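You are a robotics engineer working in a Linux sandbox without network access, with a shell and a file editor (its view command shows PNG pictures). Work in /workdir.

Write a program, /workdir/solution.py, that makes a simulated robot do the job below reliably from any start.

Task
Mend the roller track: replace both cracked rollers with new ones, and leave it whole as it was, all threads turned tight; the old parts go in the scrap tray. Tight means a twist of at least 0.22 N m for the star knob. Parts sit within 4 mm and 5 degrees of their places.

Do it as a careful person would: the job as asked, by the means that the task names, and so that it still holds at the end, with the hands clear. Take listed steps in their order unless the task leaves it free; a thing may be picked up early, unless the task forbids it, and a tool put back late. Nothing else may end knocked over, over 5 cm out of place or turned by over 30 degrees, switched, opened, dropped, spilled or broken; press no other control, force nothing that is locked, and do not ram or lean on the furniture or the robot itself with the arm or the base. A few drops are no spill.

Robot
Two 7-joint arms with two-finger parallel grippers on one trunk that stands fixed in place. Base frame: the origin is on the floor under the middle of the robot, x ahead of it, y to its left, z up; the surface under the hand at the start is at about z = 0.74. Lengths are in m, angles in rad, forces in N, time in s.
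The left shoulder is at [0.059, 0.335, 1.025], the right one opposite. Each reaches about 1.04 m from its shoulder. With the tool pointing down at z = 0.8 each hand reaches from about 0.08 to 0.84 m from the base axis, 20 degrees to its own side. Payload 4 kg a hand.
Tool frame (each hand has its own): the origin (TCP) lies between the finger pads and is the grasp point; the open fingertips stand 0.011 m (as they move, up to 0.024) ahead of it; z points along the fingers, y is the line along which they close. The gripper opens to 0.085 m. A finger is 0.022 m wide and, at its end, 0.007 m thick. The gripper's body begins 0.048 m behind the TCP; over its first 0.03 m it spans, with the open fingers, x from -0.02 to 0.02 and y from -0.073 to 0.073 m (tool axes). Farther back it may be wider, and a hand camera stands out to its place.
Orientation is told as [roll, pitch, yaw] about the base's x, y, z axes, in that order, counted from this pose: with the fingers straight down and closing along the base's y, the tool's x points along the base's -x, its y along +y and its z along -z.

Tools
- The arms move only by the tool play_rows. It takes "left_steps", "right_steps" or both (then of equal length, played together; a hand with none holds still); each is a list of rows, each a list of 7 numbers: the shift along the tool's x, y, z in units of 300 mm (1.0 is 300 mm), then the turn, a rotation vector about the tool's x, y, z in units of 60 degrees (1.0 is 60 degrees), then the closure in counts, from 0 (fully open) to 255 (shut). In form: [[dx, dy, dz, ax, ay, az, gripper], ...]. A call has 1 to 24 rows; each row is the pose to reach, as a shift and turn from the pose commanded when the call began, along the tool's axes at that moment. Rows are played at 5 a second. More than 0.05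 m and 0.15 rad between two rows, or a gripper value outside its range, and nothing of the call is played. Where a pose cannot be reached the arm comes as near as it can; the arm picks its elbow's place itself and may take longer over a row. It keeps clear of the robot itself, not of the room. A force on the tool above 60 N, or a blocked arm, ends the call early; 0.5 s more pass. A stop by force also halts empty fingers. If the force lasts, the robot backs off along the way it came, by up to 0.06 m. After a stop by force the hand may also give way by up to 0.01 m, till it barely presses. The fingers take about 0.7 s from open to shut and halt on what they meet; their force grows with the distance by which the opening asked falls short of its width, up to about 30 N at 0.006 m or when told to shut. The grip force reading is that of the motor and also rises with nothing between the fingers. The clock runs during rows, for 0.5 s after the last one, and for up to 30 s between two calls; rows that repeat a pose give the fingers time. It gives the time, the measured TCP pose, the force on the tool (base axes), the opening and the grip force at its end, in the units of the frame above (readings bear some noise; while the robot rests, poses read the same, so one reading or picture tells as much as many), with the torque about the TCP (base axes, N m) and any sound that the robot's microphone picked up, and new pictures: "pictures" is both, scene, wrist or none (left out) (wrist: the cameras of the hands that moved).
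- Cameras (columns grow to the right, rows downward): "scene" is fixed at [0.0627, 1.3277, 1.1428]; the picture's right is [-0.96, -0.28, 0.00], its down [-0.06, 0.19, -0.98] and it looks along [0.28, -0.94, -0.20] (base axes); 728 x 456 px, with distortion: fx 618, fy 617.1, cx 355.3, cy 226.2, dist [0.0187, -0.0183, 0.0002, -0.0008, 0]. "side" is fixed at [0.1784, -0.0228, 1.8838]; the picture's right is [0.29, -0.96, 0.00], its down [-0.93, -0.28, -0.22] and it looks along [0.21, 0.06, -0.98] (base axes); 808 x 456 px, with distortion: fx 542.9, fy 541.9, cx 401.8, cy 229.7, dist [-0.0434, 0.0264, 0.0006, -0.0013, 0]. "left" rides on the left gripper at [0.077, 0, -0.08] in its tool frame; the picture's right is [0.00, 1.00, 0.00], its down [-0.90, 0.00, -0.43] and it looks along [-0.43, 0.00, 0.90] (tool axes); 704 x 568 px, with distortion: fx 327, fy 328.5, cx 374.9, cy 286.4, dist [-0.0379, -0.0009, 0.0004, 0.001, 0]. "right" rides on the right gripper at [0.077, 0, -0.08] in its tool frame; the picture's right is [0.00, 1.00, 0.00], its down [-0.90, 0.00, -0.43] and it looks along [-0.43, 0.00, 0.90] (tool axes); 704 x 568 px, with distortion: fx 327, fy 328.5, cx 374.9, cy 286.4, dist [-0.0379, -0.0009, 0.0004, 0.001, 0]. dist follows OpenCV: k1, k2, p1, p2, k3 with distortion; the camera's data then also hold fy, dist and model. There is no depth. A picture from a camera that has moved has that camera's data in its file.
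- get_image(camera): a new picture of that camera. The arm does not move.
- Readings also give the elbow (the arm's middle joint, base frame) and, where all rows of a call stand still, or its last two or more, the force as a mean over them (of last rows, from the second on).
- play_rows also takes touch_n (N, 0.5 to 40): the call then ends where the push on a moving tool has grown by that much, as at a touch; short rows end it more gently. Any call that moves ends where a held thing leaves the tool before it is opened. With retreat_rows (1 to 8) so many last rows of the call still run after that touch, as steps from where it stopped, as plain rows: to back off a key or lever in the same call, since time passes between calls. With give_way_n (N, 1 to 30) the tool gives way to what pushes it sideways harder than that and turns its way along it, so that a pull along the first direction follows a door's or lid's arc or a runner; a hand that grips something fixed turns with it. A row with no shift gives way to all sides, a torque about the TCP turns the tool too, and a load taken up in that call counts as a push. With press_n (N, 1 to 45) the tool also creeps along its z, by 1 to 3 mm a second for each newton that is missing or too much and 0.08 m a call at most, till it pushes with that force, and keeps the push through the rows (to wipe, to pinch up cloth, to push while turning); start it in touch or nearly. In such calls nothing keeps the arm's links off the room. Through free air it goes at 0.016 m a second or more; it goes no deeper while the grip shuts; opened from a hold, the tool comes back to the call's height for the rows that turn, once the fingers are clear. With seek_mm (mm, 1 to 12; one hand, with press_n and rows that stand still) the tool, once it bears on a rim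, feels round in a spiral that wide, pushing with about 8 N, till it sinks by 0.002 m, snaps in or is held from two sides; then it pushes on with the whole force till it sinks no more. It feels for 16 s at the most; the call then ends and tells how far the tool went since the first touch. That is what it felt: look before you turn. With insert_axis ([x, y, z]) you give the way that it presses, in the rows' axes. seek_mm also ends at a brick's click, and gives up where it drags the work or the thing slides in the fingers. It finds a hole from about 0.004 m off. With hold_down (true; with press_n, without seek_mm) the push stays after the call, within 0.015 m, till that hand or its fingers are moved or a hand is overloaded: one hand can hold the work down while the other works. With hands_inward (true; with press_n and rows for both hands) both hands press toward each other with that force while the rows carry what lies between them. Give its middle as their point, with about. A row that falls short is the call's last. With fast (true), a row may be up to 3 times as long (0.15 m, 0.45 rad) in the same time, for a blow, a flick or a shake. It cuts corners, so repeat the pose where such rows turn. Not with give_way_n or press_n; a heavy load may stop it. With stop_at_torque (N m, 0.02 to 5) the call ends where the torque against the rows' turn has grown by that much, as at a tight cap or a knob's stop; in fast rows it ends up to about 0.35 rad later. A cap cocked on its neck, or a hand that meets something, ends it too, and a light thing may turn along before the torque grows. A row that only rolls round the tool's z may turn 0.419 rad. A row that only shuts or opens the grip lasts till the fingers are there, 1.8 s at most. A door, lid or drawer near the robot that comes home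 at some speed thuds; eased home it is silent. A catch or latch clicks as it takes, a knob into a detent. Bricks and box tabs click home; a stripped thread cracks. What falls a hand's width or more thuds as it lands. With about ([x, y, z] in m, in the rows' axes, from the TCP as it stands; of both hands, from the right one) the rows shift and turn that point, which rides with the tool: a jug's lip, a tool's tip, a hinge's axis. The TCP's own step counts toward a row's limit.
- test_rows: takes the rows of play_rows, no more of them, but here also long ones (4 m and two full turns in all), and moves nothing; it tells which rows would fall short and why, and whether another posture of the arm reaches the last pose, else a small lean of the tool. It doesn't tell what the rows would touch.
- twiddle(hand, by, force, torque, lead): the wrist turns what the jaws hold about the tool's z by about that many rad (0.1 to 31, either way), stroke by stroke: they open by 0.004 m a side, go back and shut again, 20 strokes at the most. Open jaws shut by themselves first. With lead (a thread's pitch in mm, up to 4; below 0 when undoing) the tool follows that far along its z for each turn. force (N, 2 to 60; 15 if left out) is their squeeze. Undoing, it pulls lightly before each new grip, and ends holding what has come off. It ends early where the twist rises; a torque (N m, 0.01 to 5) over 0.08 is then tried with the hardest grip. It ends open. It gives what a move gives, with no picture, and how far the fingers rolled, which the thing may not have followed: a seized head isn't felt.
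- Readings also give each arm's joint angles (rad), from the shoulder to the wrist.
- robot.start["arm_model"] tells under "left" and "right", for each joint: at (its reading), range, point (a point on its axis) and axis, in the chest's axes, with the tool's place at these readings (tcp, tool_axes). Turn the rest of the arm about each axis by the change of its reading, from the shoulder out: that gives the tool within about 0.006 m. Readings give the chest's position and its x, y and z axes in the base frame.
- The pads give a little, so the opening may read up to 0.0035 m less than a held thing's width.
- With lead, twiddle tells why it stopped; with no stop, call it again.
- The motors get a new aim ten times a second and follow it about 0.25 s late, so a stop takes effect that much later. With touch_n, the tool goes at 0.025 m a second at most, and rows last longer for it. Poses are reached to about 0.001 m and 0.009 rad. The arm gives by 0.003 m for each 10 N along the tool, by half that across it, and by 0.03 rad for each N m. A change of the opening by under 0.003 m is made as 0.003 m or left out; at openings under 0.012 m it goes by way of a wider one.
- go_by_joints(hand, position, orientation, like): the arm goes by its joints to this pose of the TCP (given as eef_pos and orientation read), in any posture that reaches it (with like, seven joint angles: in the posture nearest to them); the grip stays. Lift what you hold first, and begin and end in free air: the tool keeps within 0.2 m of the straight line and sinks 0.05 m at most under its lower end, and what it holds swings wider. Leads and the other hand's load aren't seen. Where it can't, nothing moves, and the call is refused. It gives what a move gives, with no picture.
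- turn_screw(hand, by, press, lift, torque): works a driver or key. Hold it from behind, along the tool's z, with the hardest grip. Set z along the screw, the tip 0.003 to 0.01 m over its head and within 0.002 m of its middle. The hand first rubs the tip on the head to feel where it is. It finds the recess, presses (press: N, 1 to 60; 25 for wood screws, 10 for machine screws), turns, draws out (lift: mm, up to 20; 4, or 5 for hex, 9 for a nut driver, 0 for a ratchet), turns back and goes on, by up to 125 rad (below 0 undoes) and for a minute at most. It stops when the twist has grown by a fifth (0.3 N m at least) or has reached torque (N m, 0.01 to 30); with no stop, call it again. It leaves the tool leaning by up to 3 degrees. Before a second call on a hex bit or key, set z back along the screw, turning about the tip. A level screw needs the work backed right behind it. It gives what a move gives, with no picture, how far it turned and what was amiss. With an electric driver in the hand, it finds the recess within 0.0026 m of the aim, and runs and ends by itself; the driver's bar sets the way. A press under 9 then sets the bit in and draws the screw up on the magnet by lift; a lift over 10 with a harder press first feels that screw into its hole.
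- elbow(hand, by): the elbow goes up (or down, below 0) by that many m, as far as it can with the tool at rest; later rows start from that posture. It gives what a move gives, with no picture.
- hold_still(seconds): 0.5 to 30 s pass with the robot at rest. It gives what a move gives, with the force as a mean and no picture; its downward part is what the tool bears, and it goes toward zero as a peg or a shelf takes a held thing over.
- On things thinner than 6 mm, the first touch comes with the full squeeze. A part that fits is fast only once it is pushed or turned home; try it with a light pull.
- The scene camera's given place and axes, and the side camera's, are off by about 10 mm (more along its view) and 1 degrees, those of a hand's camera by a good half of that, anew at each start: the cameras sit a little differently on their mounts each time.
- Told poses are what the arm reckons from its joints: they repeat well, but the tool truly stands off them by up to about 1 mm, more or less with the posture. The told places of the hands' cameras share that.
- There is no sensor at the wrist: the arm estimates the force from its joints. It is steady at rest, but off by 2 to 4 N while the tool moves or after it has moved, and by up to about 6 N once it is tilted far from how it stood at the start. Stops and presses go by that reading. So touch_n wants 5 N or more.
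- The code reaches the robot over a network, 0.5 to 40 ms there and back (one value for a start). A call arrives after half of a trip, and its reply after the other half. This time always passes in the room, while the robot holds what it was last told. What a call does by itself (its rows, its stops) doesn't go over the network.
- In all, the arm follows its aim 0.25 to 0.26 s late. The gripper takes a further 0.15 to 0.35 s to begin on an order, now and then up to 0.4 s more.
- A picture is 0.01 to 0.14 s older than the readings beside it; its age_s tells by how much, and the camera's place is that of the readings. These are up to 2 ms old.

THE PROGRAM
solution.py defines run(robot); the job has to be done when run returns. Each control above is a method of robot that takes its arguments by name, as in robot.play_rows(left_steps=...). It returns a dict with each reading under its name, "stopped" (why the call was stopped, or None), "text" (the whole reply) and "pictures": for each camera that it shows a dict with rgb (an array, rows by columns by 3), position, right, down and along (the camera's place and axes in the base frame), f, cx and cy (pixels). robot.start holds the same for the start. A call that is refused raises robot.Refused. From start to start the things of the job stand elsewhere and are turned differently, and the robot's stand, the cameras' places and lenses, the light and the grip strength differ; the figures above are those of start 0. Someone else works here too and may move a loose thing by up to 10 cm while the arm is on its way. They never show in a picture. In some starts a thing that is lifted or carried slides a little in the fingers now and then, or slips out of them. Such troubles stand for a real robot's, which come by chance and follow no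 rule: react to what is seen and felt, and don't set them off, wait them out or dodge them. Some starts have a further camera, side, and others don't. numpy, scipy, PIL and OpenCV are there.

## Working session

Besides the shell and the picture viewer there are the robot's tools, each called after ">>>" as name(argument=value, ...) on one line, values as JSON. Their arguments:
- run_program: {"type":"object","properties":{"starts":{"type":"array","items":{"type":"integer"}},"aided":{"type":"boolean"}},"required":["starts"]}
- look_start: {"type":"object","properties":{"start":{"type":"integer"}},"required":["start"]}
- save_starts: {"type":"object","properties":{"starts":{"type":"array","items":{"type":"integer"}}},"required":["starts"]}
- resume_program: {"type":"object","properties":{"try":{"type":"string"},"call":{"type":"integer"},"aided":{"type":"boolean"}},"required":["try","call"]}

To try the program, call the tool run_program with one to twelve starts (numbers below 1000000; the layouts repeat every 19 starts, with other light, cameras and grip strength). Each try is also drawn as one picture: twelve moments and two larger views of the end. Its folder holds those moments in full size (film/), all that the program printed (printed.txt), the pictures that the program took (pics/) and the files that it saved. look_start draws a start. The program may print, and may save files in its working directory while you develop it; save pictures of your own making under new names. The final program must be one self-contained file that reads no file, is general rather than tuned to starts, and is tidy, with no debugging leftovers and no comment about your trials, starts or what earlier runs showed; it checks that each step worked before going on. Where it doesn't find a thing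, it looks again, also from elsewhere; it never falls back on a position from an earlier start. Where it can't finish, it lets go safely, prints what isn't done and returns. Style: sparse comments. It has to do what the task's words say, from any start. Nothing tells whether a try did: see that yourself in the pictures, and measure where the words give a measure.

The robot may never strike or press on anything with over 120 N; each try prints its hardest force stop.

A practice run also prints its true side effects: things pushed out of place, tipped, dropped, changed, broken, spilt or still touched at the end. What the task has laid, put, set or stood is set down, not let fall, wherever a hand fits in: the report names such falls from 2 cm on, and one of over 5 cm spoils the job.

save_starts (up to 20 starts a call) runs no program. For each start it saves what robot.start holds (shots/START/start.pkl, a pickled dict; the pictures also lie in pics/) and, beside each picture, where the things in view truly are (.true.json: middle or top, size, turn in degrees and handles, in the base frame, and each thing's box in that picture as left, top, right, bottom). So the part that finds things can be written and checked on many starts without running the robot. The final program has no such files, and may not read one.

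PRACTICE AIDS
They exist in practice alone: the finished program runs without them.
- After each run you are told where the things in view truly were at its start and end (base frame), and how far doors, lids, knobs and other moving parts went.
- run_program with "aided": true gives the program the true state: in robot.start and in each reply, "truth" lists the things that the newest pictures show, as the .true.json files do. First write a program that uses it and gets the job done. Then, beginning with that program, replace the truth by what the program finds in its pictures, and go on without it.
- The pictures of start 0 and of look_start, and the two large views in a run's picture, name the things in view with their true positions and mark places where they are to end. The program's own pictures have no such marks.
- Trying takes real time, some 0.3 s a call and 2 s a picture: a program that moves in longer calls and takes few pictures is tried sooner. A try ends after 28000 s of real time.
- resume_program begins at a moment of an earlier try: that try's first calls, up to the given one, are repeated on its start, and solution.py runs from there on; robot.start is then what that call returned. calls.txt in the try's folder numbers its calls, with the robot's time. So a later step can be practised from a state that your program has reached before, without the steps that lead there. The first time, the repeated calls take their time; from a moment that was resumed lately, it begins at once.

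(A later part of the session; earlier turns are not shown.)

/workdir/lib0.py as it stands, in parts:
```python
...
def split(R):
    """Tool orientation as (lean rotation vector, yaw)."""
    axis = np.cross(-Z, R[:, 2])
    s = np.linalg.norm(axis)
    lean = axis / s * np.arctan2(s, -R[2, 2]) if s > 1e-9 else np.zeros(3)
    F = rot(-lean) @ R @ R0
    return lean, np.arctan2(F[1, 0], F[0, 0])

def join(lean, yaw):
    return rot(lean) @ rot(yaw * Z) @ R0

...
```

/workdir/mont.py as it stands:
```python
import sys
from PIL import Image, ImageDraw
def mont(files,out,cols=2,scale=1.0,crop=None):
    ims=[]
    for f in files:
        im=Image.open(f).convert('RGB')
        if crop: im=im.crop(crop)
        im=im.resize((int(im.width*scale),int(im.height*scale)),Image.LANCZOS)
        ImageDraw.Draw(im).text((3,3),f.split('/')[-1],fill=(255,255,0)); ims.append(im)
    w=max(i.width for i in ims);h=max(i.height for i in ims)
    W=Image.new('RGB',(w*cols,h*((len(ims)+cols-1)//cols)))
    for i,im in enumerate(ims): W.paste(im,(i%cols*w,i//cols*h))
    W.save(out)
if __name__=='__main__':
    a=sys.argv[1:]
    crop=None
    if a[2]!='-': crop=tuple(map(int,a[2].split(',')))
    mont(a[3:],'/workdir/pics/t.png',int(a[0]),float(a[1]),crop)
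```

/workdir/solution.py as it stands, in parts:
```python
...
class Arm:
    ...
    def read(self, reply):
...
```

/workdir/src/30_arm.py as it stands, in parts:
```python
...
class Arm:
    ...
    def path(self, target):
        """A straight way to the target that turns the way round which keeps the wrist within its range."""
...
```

View /workdir/pics/t.png

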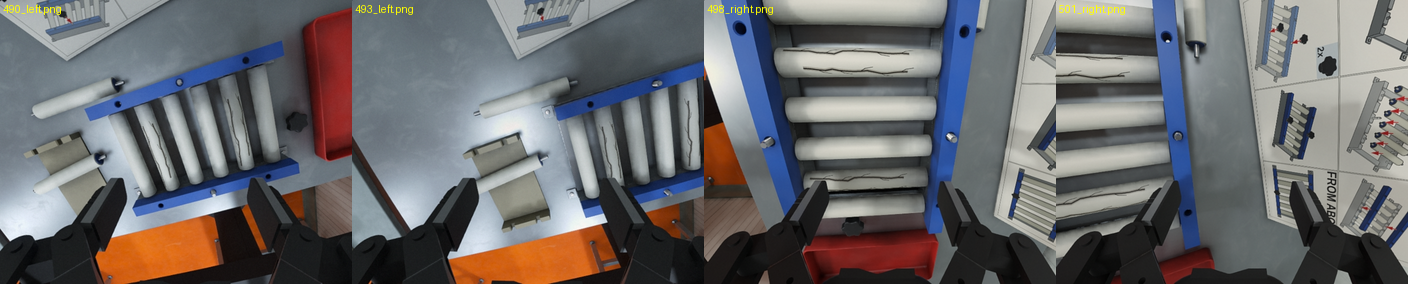

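>>> run_program(starts=[1010,1011,1012,1013,1014,1015,1016,1017,1018,1019], aided=false)

```text
start 1010: the program ran to its end; ended at 1322 s after 859 calls; force stops 0; side effects: none; picture: runs/041_start1010/film.png
truly, at the start (base frame, m): roller middle [0.545, 0.16, 0.782], turned -90.0 degrees; roller middle [0.613, 0.415, 0.755], turned 90.0 degrees; roller middle [0.545, 0.056, 0.782], turned -90.0 degrees; roller middle [0.545, 0.004, 0.782], turned -90.0 degrees; roller middle [0.691, 0.176, 0.755], turned -177.0 degrees; roller middle [0.545, -0.1, 0.782], turned -90.0 degrees; guide rail middle [0.445, 0.03, 0.805], turned -90.0 degrees; guide rail middle [0.645, 0.03, 0.805], turned -90.0 degrees; star knob middle [0.445, 0.03, 0.832], turned -90.0 degrees; star knob middle [0.645, 0.03, 0.832], turned -90.0 degrees; cracked roller middle [0.545, 0.108, 0.782], turned -90.0 degrees; cracked roller middle [0.545, -0.048, 0.782], turned -90.0 degrees; track scrap top [0.545, -0.28, 0.744], turned -90.0 degrees; roller cradle middle [0.545, 0.33, 0.756], turned -90.0 degrees; scrap tray middle [0.545, -0.28, 0.757], turned -90.0 degrees; leaflet middle [0.858, -0.005, 0.873], turned -84.0 degrees
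truly, at the end (base frame, m): roller middle [0.545, 0.16, 0.782], turned -90.0 degrees; roller middle [0.545, -0.048, 0.782], turned 90.0 degrees; roller middle [0.545, 0.056, 0.782], turned -90.0 degrees; roller middle [0.545, 0.004, 0.782], turned -90.0 degrees; roller middle [0.544, 0.108, 0.782], turned 90.0 degrees; roller middle [0.545, -0.1, 0.782], turned -90.0 degrees; guide rail middle [0.445, 0.03, 0.805], turned -90.0 degrees; guide rail middle [0.646, 0.03, 0.805], turned -90.0 degrees; star knob middle [0.445, 0.03, 0.832], turned 86.0 degrees; star knob middle [0.645, 0.03, 0.832], turned -108.0 degrees; cracked roller middle [0.545, -0.256, 0.759], turned -90.0 degrees; cracked roller middle [0.545, -0.304, 0.759], turned -90.0 degrees; track scrap top [0.545, -0.28, 0.744], turned -90.0 degrees; scrap tray middle [0.545, -0.28, 0.757], turned -90.0 degrees; roller cradle middle [0.545, 0.33, 0.756], turned -90.0 degrees

start 1011: the program ran to its end; ended at 1345 s after 863 calls; force stops 0; side effects: none; picture: runs/041_start1011/film.png
truly, at the start (base frame, m): roller middle [0.545, 0.16, 0.782], turned -90.0 degrees; roller middle [0.58, 0.265, 0.755], turned -86.0 degrees; roller middle [0.545, 0.056, 0.782], turned -90.0 degrees; roller middle [0.545, 0.004, 0.782], turned -90.0 degrees; roller middle [0.651, 0.49, 0.757], turned -67.0 degrees; roller middle [0.545, -0.1, 0.782], turned -90.0 degrees; guide rail middle [0.445, 0.03, 0.805], turned -90.0 degrees; guide rail middle [0.645, 0.03, 0.805], turned -90.0 degrees; star knob middle [0.445, 0.03, 0.832], turned -90.0 degrees; star knob middle [0.645, 0.03, 0.832], turned -90.0 degrees; cracked roller middle [0.545, 0.108, 0.782], turned -90.0 degrees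; cracked roller middle [0.545, -0.048, 0.782], turned -90.0 degrees; track scrap top [0.545, -0.28, 0.744], turned -90.0 degrees; scrap tray middle [0.545, -0.28, 0.757], turned -90.0 degrees; roller cradle middle [0.619, 0.371, 0.756], turned -112.0 degrees
truly, at the end (base frame, m): roller middle [0.545, 0.16, 0.782], turned -90.0 degrees; roller middle [0.545, 0.108, 0.782], turned -90.0 degrees; roller middle [0.545, 0.056, 0.782], turned -90.0 degrees; roller middle [0.545, 0.004, 0.782], turned -90.0 degrees; roller middle [0.545, -0.048, 0.782], turned -90.0 degrees; roller middle [0.545, -0.1, 0.782], turned -90.0 degrees; guide rail middle [0.445, 0.03, 0.805], turned -90.0 degrees; guide rail middle [0.644, 0.03, 0.805], turned -90.0 degrees; star knob middle [0.445, 0.03, 0.832], turned 87.0 degrees; star knob middle [0.645, 0.03, 0.832], turned -105.0 degrees; cracked roller middle [0.545, -0.303, 0.759], turned -90.0 degrees; cracked roller middle [0.546, -0.255, 0.759], turned -90.0 degrees; track scrap top [0.545, -0.28, 0.744], turned -90.0 degrees; scrap tray middle [0.545, -0.28, 0.757], turned -90.0 degrees; roller cradle middle [0.619, 0.371, 0.756], turned -112.0 degrees

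start 1012: the program ran to its end; ended at 1304 s after 850 calls; force stops 0; side effects: none; picture: runs/041_start1012/film.png
truly, at the start (base frame, m): roller middle [0.545, 0.06, 0.782], turned -90.0 degrees; roller middle [0.535, 0.351, 0.758], turned -114.0 degrees; roller middle [0.545, -0.044, 0.782], turned -90.0 degrees; roller middle [0.545, -0.096, 0.782], turned -90.0 degrees; roller middle [0.575, 0.214, 0.766], turned -66.0 degrees; roller middle [0.545, -0.2, 0.782], turned -90.0 degrees; guide rail middle [0.445, -0.07, 0.805], turned -90.0 degrees; guide rail middle [0.645, -0.07, 0.805], turned -90.0 degrees; star knob middle [0.445, -0.07, 0.832], turned -90.0 degrees; star knob middle [0.645, -0.07, 0.832], turned -90.0 degrees; cracked roller middle [0.545, 0.008, 0.782], turned -90.0 degrees; cracked roller middle [0.545, -0.148, 0.782], turned -90.0 degrees; track scrap top [0.545, -0.38, 0.744], turned -90.0 degrees; scrap tray middle [0.545, -0.38, 0.757], turned -90.0 degrees; roller cradle middle [0.562, 0.243, 0.756], turned -66.0 degrees
truly, at the end (base frame, m): roller middle [0.545, 0.06, 0.782], turned -90.0 degrees; roller middle [0.545, 0.008, 0.782], turned -90.0 degrees; roller middle [0.545, -0.044, 0.782], turned -90.0 degrees; roller middle [0.545, -0.096, 0.782], turned -90.0 degrees; roller middle [0.545, -0.148, 0.782], turned -90.0 degrees; roller middle [0.545, -0.2, 0.782], turned -90.0 degrees; guide rail middle [0.445, -0.069, 0.805], turned -90.0 degrees; guide rail middle [0.646, -0.07, 0.805], turned -90.0 degrees; star knob middle [0.445, -0.07, 0.832], turned -105.0 degrees; star knob middle [0.645, -0.07, 0.832], turned -120.0 degrees; cracked roller middle [0.546, -0.403, 0.759], turned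 -90.0 degrees; cracked roller middle [0.545, -0.356, 0.759], turned -90.0 degrees; track scrap top [0.545, -0.38, 0.744], turned -90.0 degrees; scrap tray middle [0.545, -0.38, 0.757], turned -90.0 degrees; roller cradle middle [0.562, 0.243, 0.756], turned -66.0 degrees

start 1013: the program ran to its end; ended at 1263 s after 821 calls; force stops 0; side effects: none; picture: runs/041_start1013/film.png
truly, at the start (base frame, m): roller middle [0.495, 0.11, 0.782], turned -90.0 degrees; roller middle [0.565, 0.404, 0.758], turned -33.0 degrees; roller middle [0.495, 0.006, 0.782], turned -90.0 degrees; roller middle [0.495, -0.046, 0.782], turned -90.0 degrees; roller middle [0.477, 0.179, 0.755], turned -86.0 degrees; roller middle [0.495, -0.15, 0.782], turned -90.0 degrees; guide rail middle [0.395, -0.02, 0.805], turned -90.0 degrees; guide rail middle [0.595, -0.02, 0.805], turned -90.0 degrees; star knob middle [0.395, -0.02, 0.832], turned -90.0 degrees; star knob middle [0.595, -0.02, 0.832], turned -90.0 degrees; cracked roller middle [0.495, 0.058, 0.782], turned -90.0 degrees; cracked roller middle [0.495, -0.098, 0.782], turned -90.0 degrees; track scrap top [0.495, -0.33, 0.744], turned -90.0 degrees; scrap tray middle [0.495, -0.33, 0.757], turned -90.0 degrees; roller cradle middle [0.526, 0.302, 0.756], turned -92.0 degrees; leaflet middle [0.815, 0.053, 0.873], turned -79.0 degrees
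truly, at the end (base frame, m): roller middle [0.495, 0.11, 0.782], turned -90.0 degrees; roller middle [0.495, -0.098, 0.782], turned -90.0 degrees; roller middle [0.495, 0.006, 0.782], turned -90.0 degrees; roller middle [0.495, -0.046, 0.782], turned -90.0 degrees; roller middle [0.495, 0.059, 0.782], turned -90.0 degrees; roller middle [0.495, -0.15, 0.782], turned -90.0 degrees; guide rail middle [0.395, -0.02, 0.805], turned -90.0 degrees; guide rail middle [0.596, -0.02, 0.805], turned -90.0 degrees; star knob middle [0.395, -0.02, 0.832], turned -159.0 degrees; star knob middle [0.595, -0.02, 0.832], turned -114.0 degrees; cracked roller middle [0.495, -0.305, 0.759], turned -90.0 degrees; cracked roller middle [0.495, -0.354, 0.759], turned -90.0 degrees; track scrap top [0.495, -0.33, 0.744], turned -90.0 degrees; roller cradle middle [0.526, 0.302, 0.756], turned -92.0 degrees; scrap tray middle [0.495, -0.33, 0.757], turned -90.0 degrees

start 1014: the program ran to its end; ended at 1411 s after 929 calls; force stops 0; side effects: none; picture: runs/041_start1014/film.png
truly, at the start (base frame, m): roller middle [0.395, 0.11, 0.782], turned -90.0 degrees; roller middle [0.437, 0.385, 0.758], turned 173.0 degrees; roller middle [0.395, 0.006, 0.782], turned -90.0 degrees; roller middle [0.395, -0.046, 0.782], turned -90.0 degrees; roller middle [0.388, 0.243, 0.766], turned -108.0 degrees; roller middle [0.395, -0.15, 0.782], turned -90.0 degrees; guide rail middle [0.295, -0.02, 0.805], turned -90.0 degrees; guide rail middle [0.495, -0.02, 0.805], turned -90.0 degrees; star knob middle [0.295, -0.02, 0.832], turned -90.0 degrees; star knob middle [0.495, -0.02, 0.832], turned -90.0 degrees; cracked roller middle [0.395, 0.058, 0.782], turned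 -90.0 degrees; cracked roller middle [0.395, -0.098, 0.782], turned -90.0 degrees; track scrap top [0.395, -0.33, 0.744], turned -90.0 degrees; roller cradle middle [0.398, 0.273, 0.756], turned -108.0 degrees; leaflet middle [0.678, -0.113, 0.873], turned -82.0 degrees; scrap tray middle [0.395, -0.33, 0.757], turned -90.0 degrees
truly, at the end (base frame, m): roller middle [0.395, 0.11, 0.782], turned -90.0 degrees; roller middle [0.396, 0.058, 0.782], turned 90.0 degrees; roller middle [0.395, 0.006, 0.782], turned -90.0 degrees; roller middle [0.395, -0.046, 0.782], turned -90.0 degrees; roller middle [0.393, -0.098, 0.782], turned -90.0 degrees; roller middle [0.395, -0.15, 0.782], turned -90.0 degrees; guide rail middle [0.295, -0.02, 0.805], turned -90.0 degrees; guide rail middle [0.495, -0.019, 0.805], turned -90.0 degrees; star knob middle [0.295, -0.02, 0.832], turned -24.0 degrees; star knob middle [0.495, -0.02, 0.832], turned -100.0 degrees; cracked roller middle [0.407, -0.306, 0.759], turned -90.0 degrees; cracked roller middle [0.406, -0.354, 0.759], turned -89.0 degrees; track scrap top [0.395, -0.33, 0.744], turned -90.0 degrees; scrap tray middle [0.395, -0.33, 0.757], turned -90.0 degrees; roller cradle middle [0.398, 0.273, 0.756], turned -108.0 degrees

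start 1015: the program ran to its end; ended at 1334 s after 857 calls; force stops 0; side effects: none; picture: runs/041_start1015/film.png
truly, at the start (base frame, m): roller middle [0.495, 0.21, 0.782], turned -90.0 degrees; roller middle [0.476, 0.507, 0.755], turned 68.0 degrees; roller middle [0.495, 0.106, 0.782], turned -90.0 degrees; roller middle [0.495, 0.054, 0.782], turned -90.0 degrees; roller middle [0.52, 0.29, 0.755], turned 93.0 degrees; roller middle [0.495, -0.05, 0.782], turned -90.0 degrees; guide rail middle [0.395, 0.08, 0.805], turned -90.0 degrees; guide rail middle [0.595, 0.08, 0.805], turned -90.0 degrees; star knob middle [0.395, 0.08, 0.832], turned -90.0 degrees; star knob middle [0.595, 0.08, 0.832], turned -90.0 degrees; cracked roller middle [0.495, 0.158, 0.782], turned -90.0 degrees; cracked roller middle [0.495, 0.002, 0.782], turned -90.0 degrees; track scrap top [0.495, -0.23, 0.744], turned -90.0 degrees; scrap tray middle [0.495, -0.23, 0.757], turned -90.0 degrees; roller cradle middle [0.473, 0.365, 0.756], turned -86.0 degrees
truly, at the end (base frame, m): roller middle [0.495, 0.21, 0.782], turned -90.0 degrees; roller middle [0.495, 0.002, 0.782], turned 90.0 degrees; roller middle [0.495, 0.106, 0.782], turned -90.0 degrees; roller middle [0.495, 0.054, 0.782], turned -90.0 degrees; roller middle [0.495, 0.158, 0.782], turned 90.0 degrees; roller middle [0.495, -0.05, 0.782], turned -90.0 degrees; guide rail middle [0.395, 0.081, 0.805], turned -90.0 degrees; guide rail middle [0.595, 0.079, 0.805], turned -90.0 degrees; star knob middle [0.395, 0.08, 0.832], turned 92.0 degrees; star knob middle [0.595, 0.08, 0.832], turned 71.0 degrees; cracked roller middle [0.495, -0.253, 0.759], turned -90.0 degrees; cracked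 roller middle [0.496, -0.205, 0.759], turned -90.0 degrees; track scrap top [0.495, -0.23, 0.744], turned -90.0 degrees; scrap tray middle [0.495, -0.23, 0.757], turned -90.0 degrees; roller cradle middle [0.473, 0.365, 0.756], turned -86.0 degrees

start 1016: the program ran to its end; ended at 1369 s after 879 calls; force stops 0; side effects: none; picture: runs/041_start1016/film.png
truly, at the start (base frame, m): roller middle [0.445, 0.21, 0.782], turned -90.0 degrees; roller middle [0.336, 0.368, 0.76], turned 172.0 degrees; roller middle [0.445, 0.106, 0.782], turned -90.0 degrees; roller middle [0.445, 0.054, 0.782], turned -90.0 degrees; roller middle [0.601, 0.23, 0.755], turned 12.0 degrees; roller middle [0.445, -0.05, 0.782], turned -90.0 degrees; guide rail middle [0.345, 0.08, 0.805], turned -90.0 degrees; guide rail middle [0.545, 0.08, 0.805], turned -90.0 degrees; star knob middle [0.345, 0.08, 0.832], turned -90.0 degrees; star knob middle [0.545, 0.08, 0.832], turned -90.0 degrees; cracked roller middle [0.445, 0.158, 0.782], turned -90.0 degrees; cracked roller middle [0.445, 0.002, 0.782], turned -90.0 degrees; track scrap top [0.445, -0.23, 0.744], turned -90.0 degrees; roller cradle middle [0.37, 0.355, 0.756], turned -94.0 degrees; scrap tray middle [0.445, -0.23, 0.757], turned -90.0 degrees; leaflet middle [0.787, 0.151, 0.873], turned -90.0 degrees
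truly, at the end (base frame, m): roller middle [0.445, 0.21, 0.782], turned -90.0 degrees; roller middle [0.445, 0.002, 0.782], turned 90.0 degrees; roller middle [0.445, 0.106, 0.782], turned -90.0 degrees; roller middle [0.445, 0.054, 0.782], turned -90.0 degrees; roller middle [0.445, 0.158, 0.782], turned 90.0 degrees; roller middle [0.445, -0.05, 0.782], turned -90.0 degrees; guide rail middle [0.345, 0.08, 0.805], turned -90.0 degrees; guide rail middle [0.546, 0.081, 0.805], turned -90.0 degrees; star knob middle [0.345, 0.08, 0.832], turned 102.0 degrees; star knob middle [0.545, 0.08, 0.832], turned 84.0 degrees; cracked roller middle [0.445, -0.254, 0.759], turned -90.0 degrees; cracked roller middle [0.445, -0.205, 0.759], turned -90.0 degrees; track scrap top [0.445, -0.23, 0.744], turned -90.0 degrees; scrap tray middle [0.445, -0.23, 0.757], turned -90.0 degrees; roller cradle middle [0.37, 0.355, 0.756], turned -94.0 degrees

start 1017: the program ran to its end; ended at 1299 s after 841 calls; force stops 0; side effects: none; picture: runs/041_start1017/film.png
truly, at the start (base frame, m): roller middle [0.495, 0.21, 0.782], turned -90.0 degrees; roller middle [0.441, 0.476, 0.758], turned 145.0 degrees; roller middle [0.495, 0.106, 0.782], turned -90.0 degrees; roller middle [0.495, 0.054, 0.782], turned -90.0 degrees; roller middle [0.458, 0.348, 0.766], turned -92.0 degrees; roller middle [0.495, -0.05, 0.782], turned -90.0 degrees; guide rail middle [0.395, 0.08, 0.805], turned -90.0 degrees; guide rail middle [0.595, 0.08, 0.805], turned -90.0 degrees; star knob middle [0.395, 0.08, 0.832], turned -90.0 degrees; star knob middle [0.595, 0.08, 0.832], turned -90.0 degrees; cracked roller middle [0.495, 0.158, 0.782], turned -90.0 degrees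; cracked roller middle [0.495, 0.002, 0.782], turned -90.0 degrees; track scrap top [0.495, -0.23, 0.744], turned -90.0 degrees; scrap tray middle [0.495, -0.23, 0.757], turned -90.0 degrees; roller cradle middle [0.459, 0.38, 0.756], turned -92.0 degrees; leaflet middle [0.796, -0.018, 0.873], turned -82.0 degrees
truly, at the end (base frame, m): roller middle [0.495, 0.21, 0.782], turned -90.0 degrees; roller middle [0.495, 0.158, 0.782], turned 90.0 degrees; roller middle [0.495, 0.106, 0.782], turned -90.0 degrees; roller middle [0.495, 0.054, 0.782], turned -90.0 degrees; roller middle [0.496, 0.002, 0.782], turned -90.0 degrees; roller middle [0.495, -0.05, 0.782], turned -90.0 degrees; guide rail middle [0.395, 0.079, 0.805], turned -90.0 degrees; guide rail middle [0.596, 0.08, 0.805], turned -90.0 degrees; star knob middle [0.395, 0.08, 0.832], turned 89.0 degrees; star knob middle [0.595, 0.08, 0.832], turned 74.0 degrees; cracked roller middle [0.495, -0.253, 0.759], turned -90.0 degrees; cracked roller middle [0.495, -0.205, 0.759], turned -90.0 degrees; track scrap top [0.495, -0.23, 0.744], turned -90.0 degrees; scrap tray middle [0.495, -0.23, 0.757], turned -90.0 degrees; roller cradle middle [0.459, 0.38, 0.756], turned -92.0 degrees

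start 1018: the program ran to its end; ended at 1296 s after 838 calls; force stops 0; side effects: none; picture: runs/041_start1018/film.png
truly, at the start (base frame, m): roller middle [0.545, 0.21, 0.782], turned -90.0 degrees; roller middle [0.558, 0.507, 0.757], turned -28.0 degrees; roller middle [0.545, 0.106, 0.782], turned -90.0 degrees; roller middle [0.545, 0.054, 0.782], turned -90.0 degrees; roller middle [0.61, 0.277, 0.755], turned 84.0 degrees; roller middle [0.545, -0.05, 0.782], turned -90.0 degrees; guide rail middle [0.445, 0.08, 0.805], turned -90.0 degrees; guide rail middle [0.645, 0.08, 0.805], turned -90.0 degrees; star knob middle [0.445, 0.08, 0.832], turned -90.0 degrees; star knob middle [0.645, 0.08, 0.832], turned -90.0 degrees; cracked roller middle [0.545, 0.158, 0.782], turned -90.0 degrees; cracked roller middle [0.545, 0.002, 0.782], turned -90.0 degrees; track scrap top [0.545, -0.23, 0.744], turned -90.0 degrees; roller cradle middle [0.588, 0.39, 0.756], turned -78.0 degrees; scrap tray middle [0.545, -0.23, 0.757], turned -90.0 degrees
truly, at the end (base frame, m): roller middle [0.545, 0.21, 0.782], turned -90.0 degrees; roller middle [0.545, 0.158, 0.782], turned -90.0 degrees; roller middle [0.545, 0.106, 0.782], turned -90.0 degrees; roller middle [0.545, 0.054, 0.782], turned -90.0 degrees; roller middle [0.545, 0.002, 0.782], turned 90.0 degrees; roller middle [0.545, -0.05, 0.782], turned -90.0 degrees; guide rail middle [0.445, 0.079, 0.805], turned -90.0 degrees; guide rail middle [0.645, 0.081, 0.805], turned -90.0 degrees; star knob middle [0.445, 0.08, 0.832], turned 87.0 degrees; star knob middle [0.645, 0.08, 0.832], turned -108.0 degrees; cracked roller middle [0.545, -0.206, 0.759], turned -90.0 degrees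; cracked roller middle [0.545, -0.254, 0.759], turned -90.0 degrees; track scrap top [0.545, -0.23, 0.744], turned -90.0 degrees; scrap tray middle [0.545, -0.23, 0.757], turned -90.0 degrees; roller cradle middle [0.588, 0.39, 0.756], turned -78.0 degrees

start 1019: the program ran to its end; ended at 1401 s after 902 calls; force stops 0; side effects: none; picture: runs/041_start1019/film.png
truly, at the start (base frame, m): roller middle [0.495, 0.21, 0.782], turned -90.0 degrees; roller middle [0.477, 0.503, 0.755], turned -81.0 degrees; roller middle [0.495, 0.106, 0.782], turned -90.0 degrees; roller middle [0.495, 0.054, 0.782], turned -90.0 degrees; roller middle [0.544, 0.3, 0.766], turned -78.0 degrees; roller middle [0.495, -0.05, 0.782], turned -90.0 degrees; guide rail middle [0.395, 0.08, 0.805], turned -90.0 degrees; guide rail middle [0.595, 0.08, 0.805], turned -90.0 degrees; star knob middle [0.395, 0.08, 0.832], turned -90.0 degrees; star knob middle [0.595, 0.08, 0.832], turned -90.0 degrees; cracked roller middle [0.495, 0.158, 0.782], turned -90.0 degrees; cracked roller middle [0.495, 0.002, 0.782], turned -90.0 degrees; track scrap top [0.495, -0.23, 0.744], turned -90.0 degrees; roller cradle middle [0.537, 0.332, 0.756], turned -78.0 degrees; scrap tray middle [0.495, -0.23, 0.757], turned -90.0 degrees; leaflet middle [0.826, 0.165, 0.873], turned -90.0 degrees
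truly, at the end (base frame, m): roller middle [0.495, 0.21, 0.782], turned -90.0 degrees; roller middle [0.495, 0.158, 0.782], turned -90.0 degrees; roller middle [0.495, 0.106, 0.782], turned -90.0 degrees; roller middle [0.495, 0.054, 0.782], turned -90.0 degrees; roller middle [0.495, 0.002, 0.782], turned -90.0 degrees; roller middle [0.495, -0.05, 0.782], turned -90.0 degrees; guide rail middle [0.395, 0.08, 0.805], turned -90.0 degrees; guide rail middle [0.595, 0.08, 0.805], turned -90.0 degrees; star knob middle [0.395, 0.08, 0.832], turned 91.0 degrees; star knob middle [0.595, 0.08, 0.832], turned 74.0 degrees; cracked roller middle [0.495, -0.254, 0.759], turned -90.0 degrees; cracked roller middle [0.495, -0.205, 0.759], turned -90.0 degrees; track scrap top [0.495, -0.23, 0.744], turned -90.0 degrees; scrap tray middle [0.495, -0.23, 0.757], turned -90.0 degrees; roller cradle middle [0.537, 0.332, 0.756], turned -78.0 degrees
```

```bash
cd /workdir; md5sum solution.py final_v1.py runs/041_start1010/solution.py runs/039_start1000/solution.py; for d in runs/041_*; do echo $d "printed: [$(cat $d/printed.txt)]" "holds: $(grep hold_still $d/calls.txt | tr '\n' ' ')"; done; python3 - <<'E'
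import glob
from mont import mont
for s in range(1010, 1020):
    L = [l.split() for l in open(f'runs/041_start{s}/calls.txt') if l[0].isdigit()]
    out, n = [], 0
    for l in L:
        if l[3] == 'get_image': out.append(n); n = 0
        else: n += 1
    print(s, len(out), ' '.join(f'[{i}]{n}' for i, n in enumerate(out) if i >= 22 and n > 4))
mont([sorted(glob.glob(d + '/film/*.png'))[-1] for d in sorted(glob.glob('runs/039_*') + glob.glob('runs/041_*'))], 'pics/t.png', 5, 0.5)
E
```

```text
950a66eb699d9b9f2b18f53955b15c30  solution.py
950a66eb699d9b9f2b18f53955b15c30  final_v1.py
950a66eb699d9b9f2b18f53955b15c30  runs/041_start1010/solution.py
950a66eb699d9b9f2b18f53955b15c30  runs/039_start1000/solution.py
runs/041_start1010 printed: [] holds: 
runs/041_start1011 printed: [] holds: 
runs/041_start1012 printed: [] holds: 
runs/041_start1013 printed: [] holds: 
runs/041_start1014 printed: [] holds: 
runs/041_start1015 printed: [] holds: 
runs/041_start1016 printed: [] holds: 
runs/041_start1017 printed: [] holds: 
runs/041_start1018 printed: [] holds: 
runs/041_start1019 printed: [] holds: 303 501.2 s hold_still 571 839.7 s hold_still 
1010 120 [31]60 [32]10 [37]67 [38]10 [45]17 [46]10 [55]17 [56]10 [61]16 [62]10 [69]16 [70]10 [77]9 [78]10 [85]17 [86]10 [99]17 [100]10 [105]17 [106]10 [111]20 [112]71 [117]17 [118]52
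1011 116 [29]55 [30]10 [35]67 [36]10 [43]17 [44]10 [53]18 [54]10 [59]13 [60]10 [67]16 [68]10 [75]15 [76]10 [81]16 [82]10 [95]18 [96]6 [101]17 [102]10 [107]20 [108]70 [113]18 [114]76
1012 116 [27]62 [28]10 [33]63 [34]10 [43]17 [44]10 [51]17 [52]10 [57]16 [58]10 [65]16 [66]10 [73]14 [74]10 [79]16 [80]10 [95]17 [96]10 [101]17 [102]10 [107]20 [108]53 [113]20 [114]73
1013 114 [27]60 [28]10 [33]65 [34]10 [41]17 [42]10 [51]17 [52]10 [57]15 [58]10 [65]16 [66]10 [73]16 [74]10 [79]16 [80]10 [93]17 [94]10 [99]17 [100]10 [105]20 [106]54 [111]17 [112]55
1014 133 [27]61 [28]10 [35]67 [36]10 [45]17 [46]10 [53]16 [54]10 [59]16 [60]9 [67]16 [68]10 [75]16 [76]10 [81]17 [82]10 [95]13 [96]10 [99]16 [100]10 [105]13 [106]10 [116]16 [117]10 [120]16 [121]6 [124]17 [125]50 [130]18 [131]50
1015 118 [29]65 [30]10 [35]67 [36]10 [43]17 [44]10 [53]17 [54]10 [59]16 [60]10 [67]16 [68]10 [75]16 [76]10 [81]16 [82]10 [97]17 [98]10 [103]16 [104]10 [109]20 [110]52 [115]18 [116]72
1016 124 [22]5 [33]67 [34]10 [39]65 [40]10 [47]17 [48]10 [55]17 [56]10 [61]16 [62]10 [69]16 [70]10 [77]17 [78]10 [89]17 [90]10 [103]17 [104]10 [109]15 [110]10 [115]18 [116]71 [121]19 [122]50
1017 121 [29]59 [30]8 [35]68 [36]10 [43]17 [44]10 [53]16 [54]10 [59]16 [60]10 [67]16 [68]10 [75]16 [76]10 [81]16 [82]10 [95]16 [96]10 [106]17 [107]10 [112]20 [113]53 [118]17 [119]53
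1018 118 [29]60 [30]10 [35]65 [36]10 [43]17 [44]10 [55]18 [56]10 [61]16 [62]10 [69]16 [70]10 [77]16 [78]10 [83]16 [84]10 [97]18 [98]10 [103]17 [104]10 [109]18 [110]50 [115]17 [116]52
1019 130 [27]65 [28]10 [33]67 [34]10 [41]16 [48]17 [49]10 [58]17 [59]10 [64]16 [65]8 [72]16 [73]10 [80]16 [81]10 [86]17 [95]16 [96]10 [109]15 [110]10 [115]17 [116]10 [121]16 [122]51 [127]17 [128]52
```

View /workdir/pics/t.png

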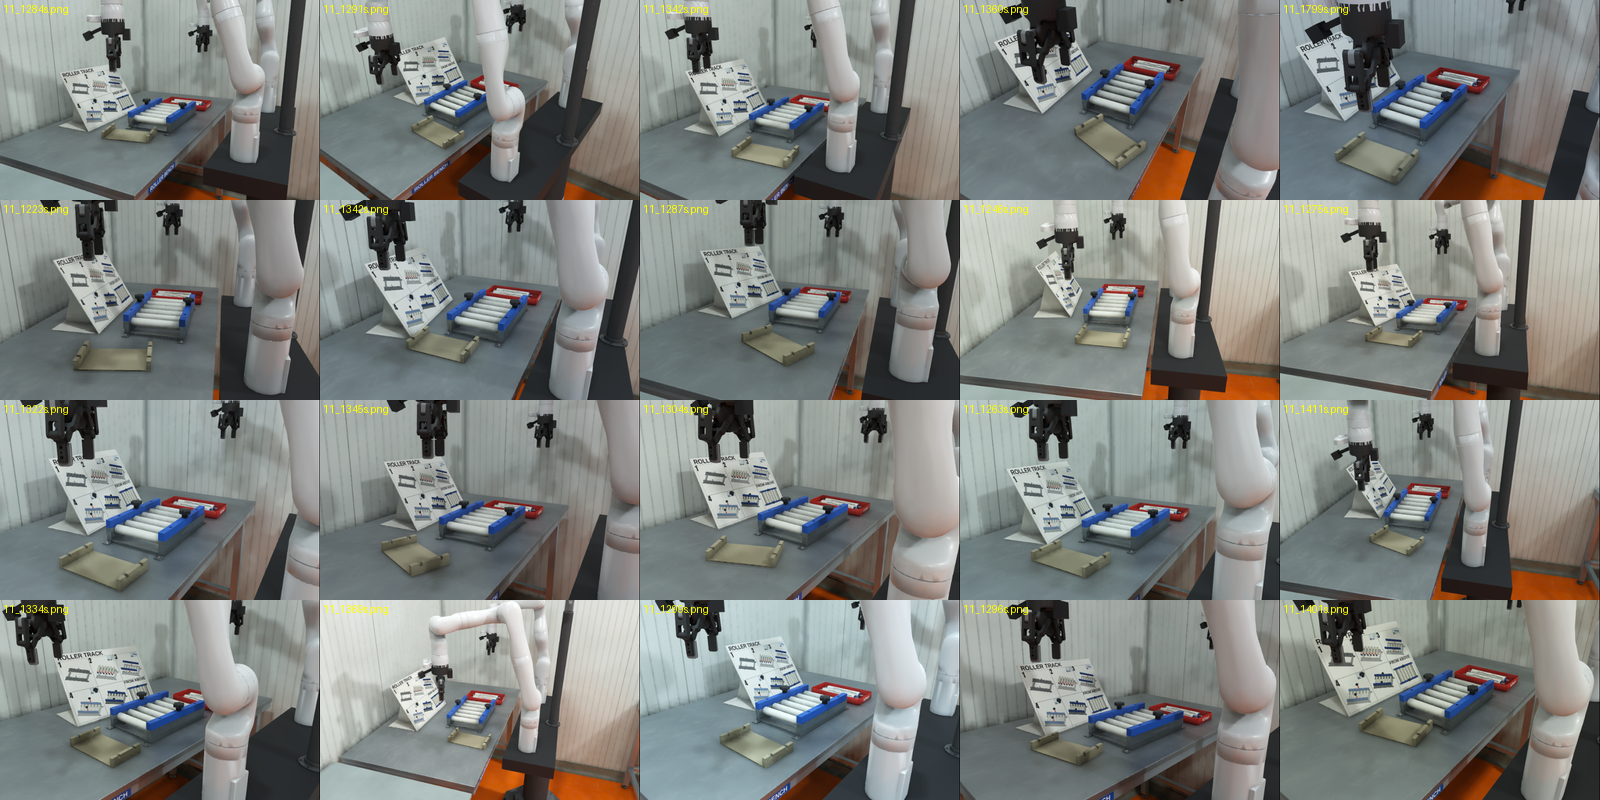

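```bash
cd /workdir && python3 - <<'E'
import glob, os
from mont import mont
P = sorted([f for f in glob.glob('runs/041_start1019/pics/*.png') if not os.path.basename(f).startswith('000')], key=lambda f: int(os.path.basename(f).split('_')[0]))
mont([P[i] for i in (40, 41, 42, 43, 85, 86, 87, 88)], 'pics/t.png', 4, 0.5)
E
```

```text
(no output)
```

View /workdir/pics/t.png

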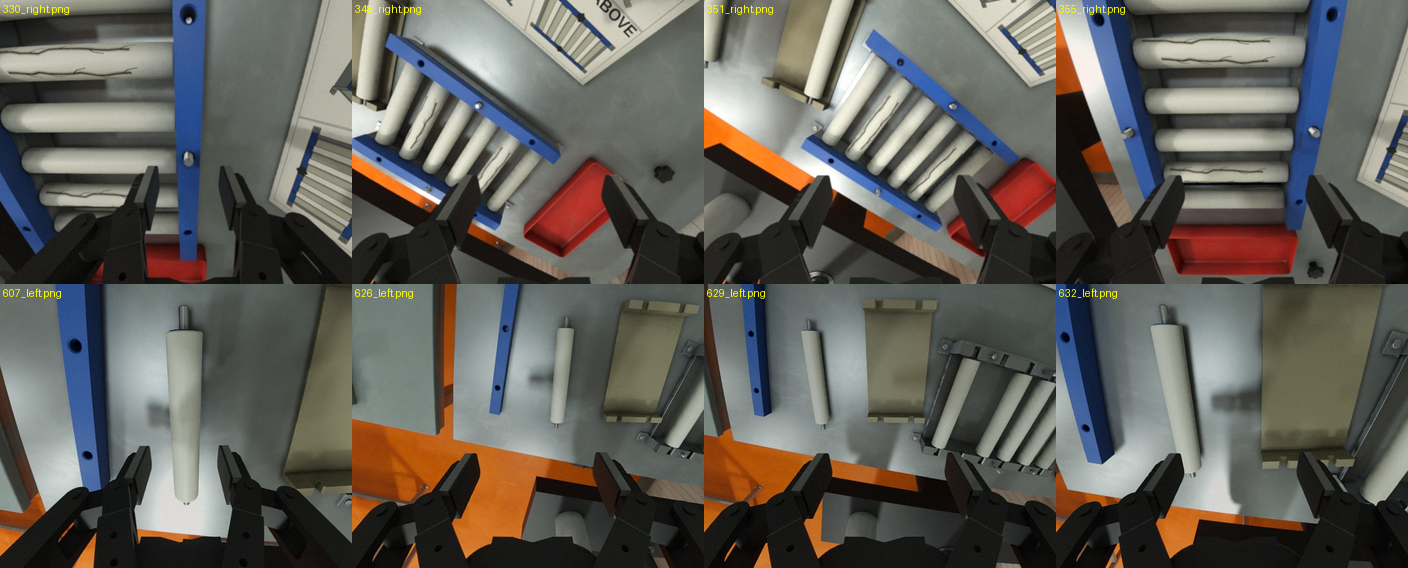

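```bash
cd /workdir && md5sum solution.py final_v1.py && wc -l solution.py && python3 -c "import ast;ast.parse(open('solution.py').read());print('parses')" && grep -nE "open\(|truth|pickle|imread|imwrite|np\.load|np\.save" solution.py; echo "grep done"
```

```text
950a66eb699d9b9f2b18f53955b15c30  solution.py
950a66eb699d9b9f2b18f53955b15c30  final_v1.py
1436 solution.py
parses
grep done
```

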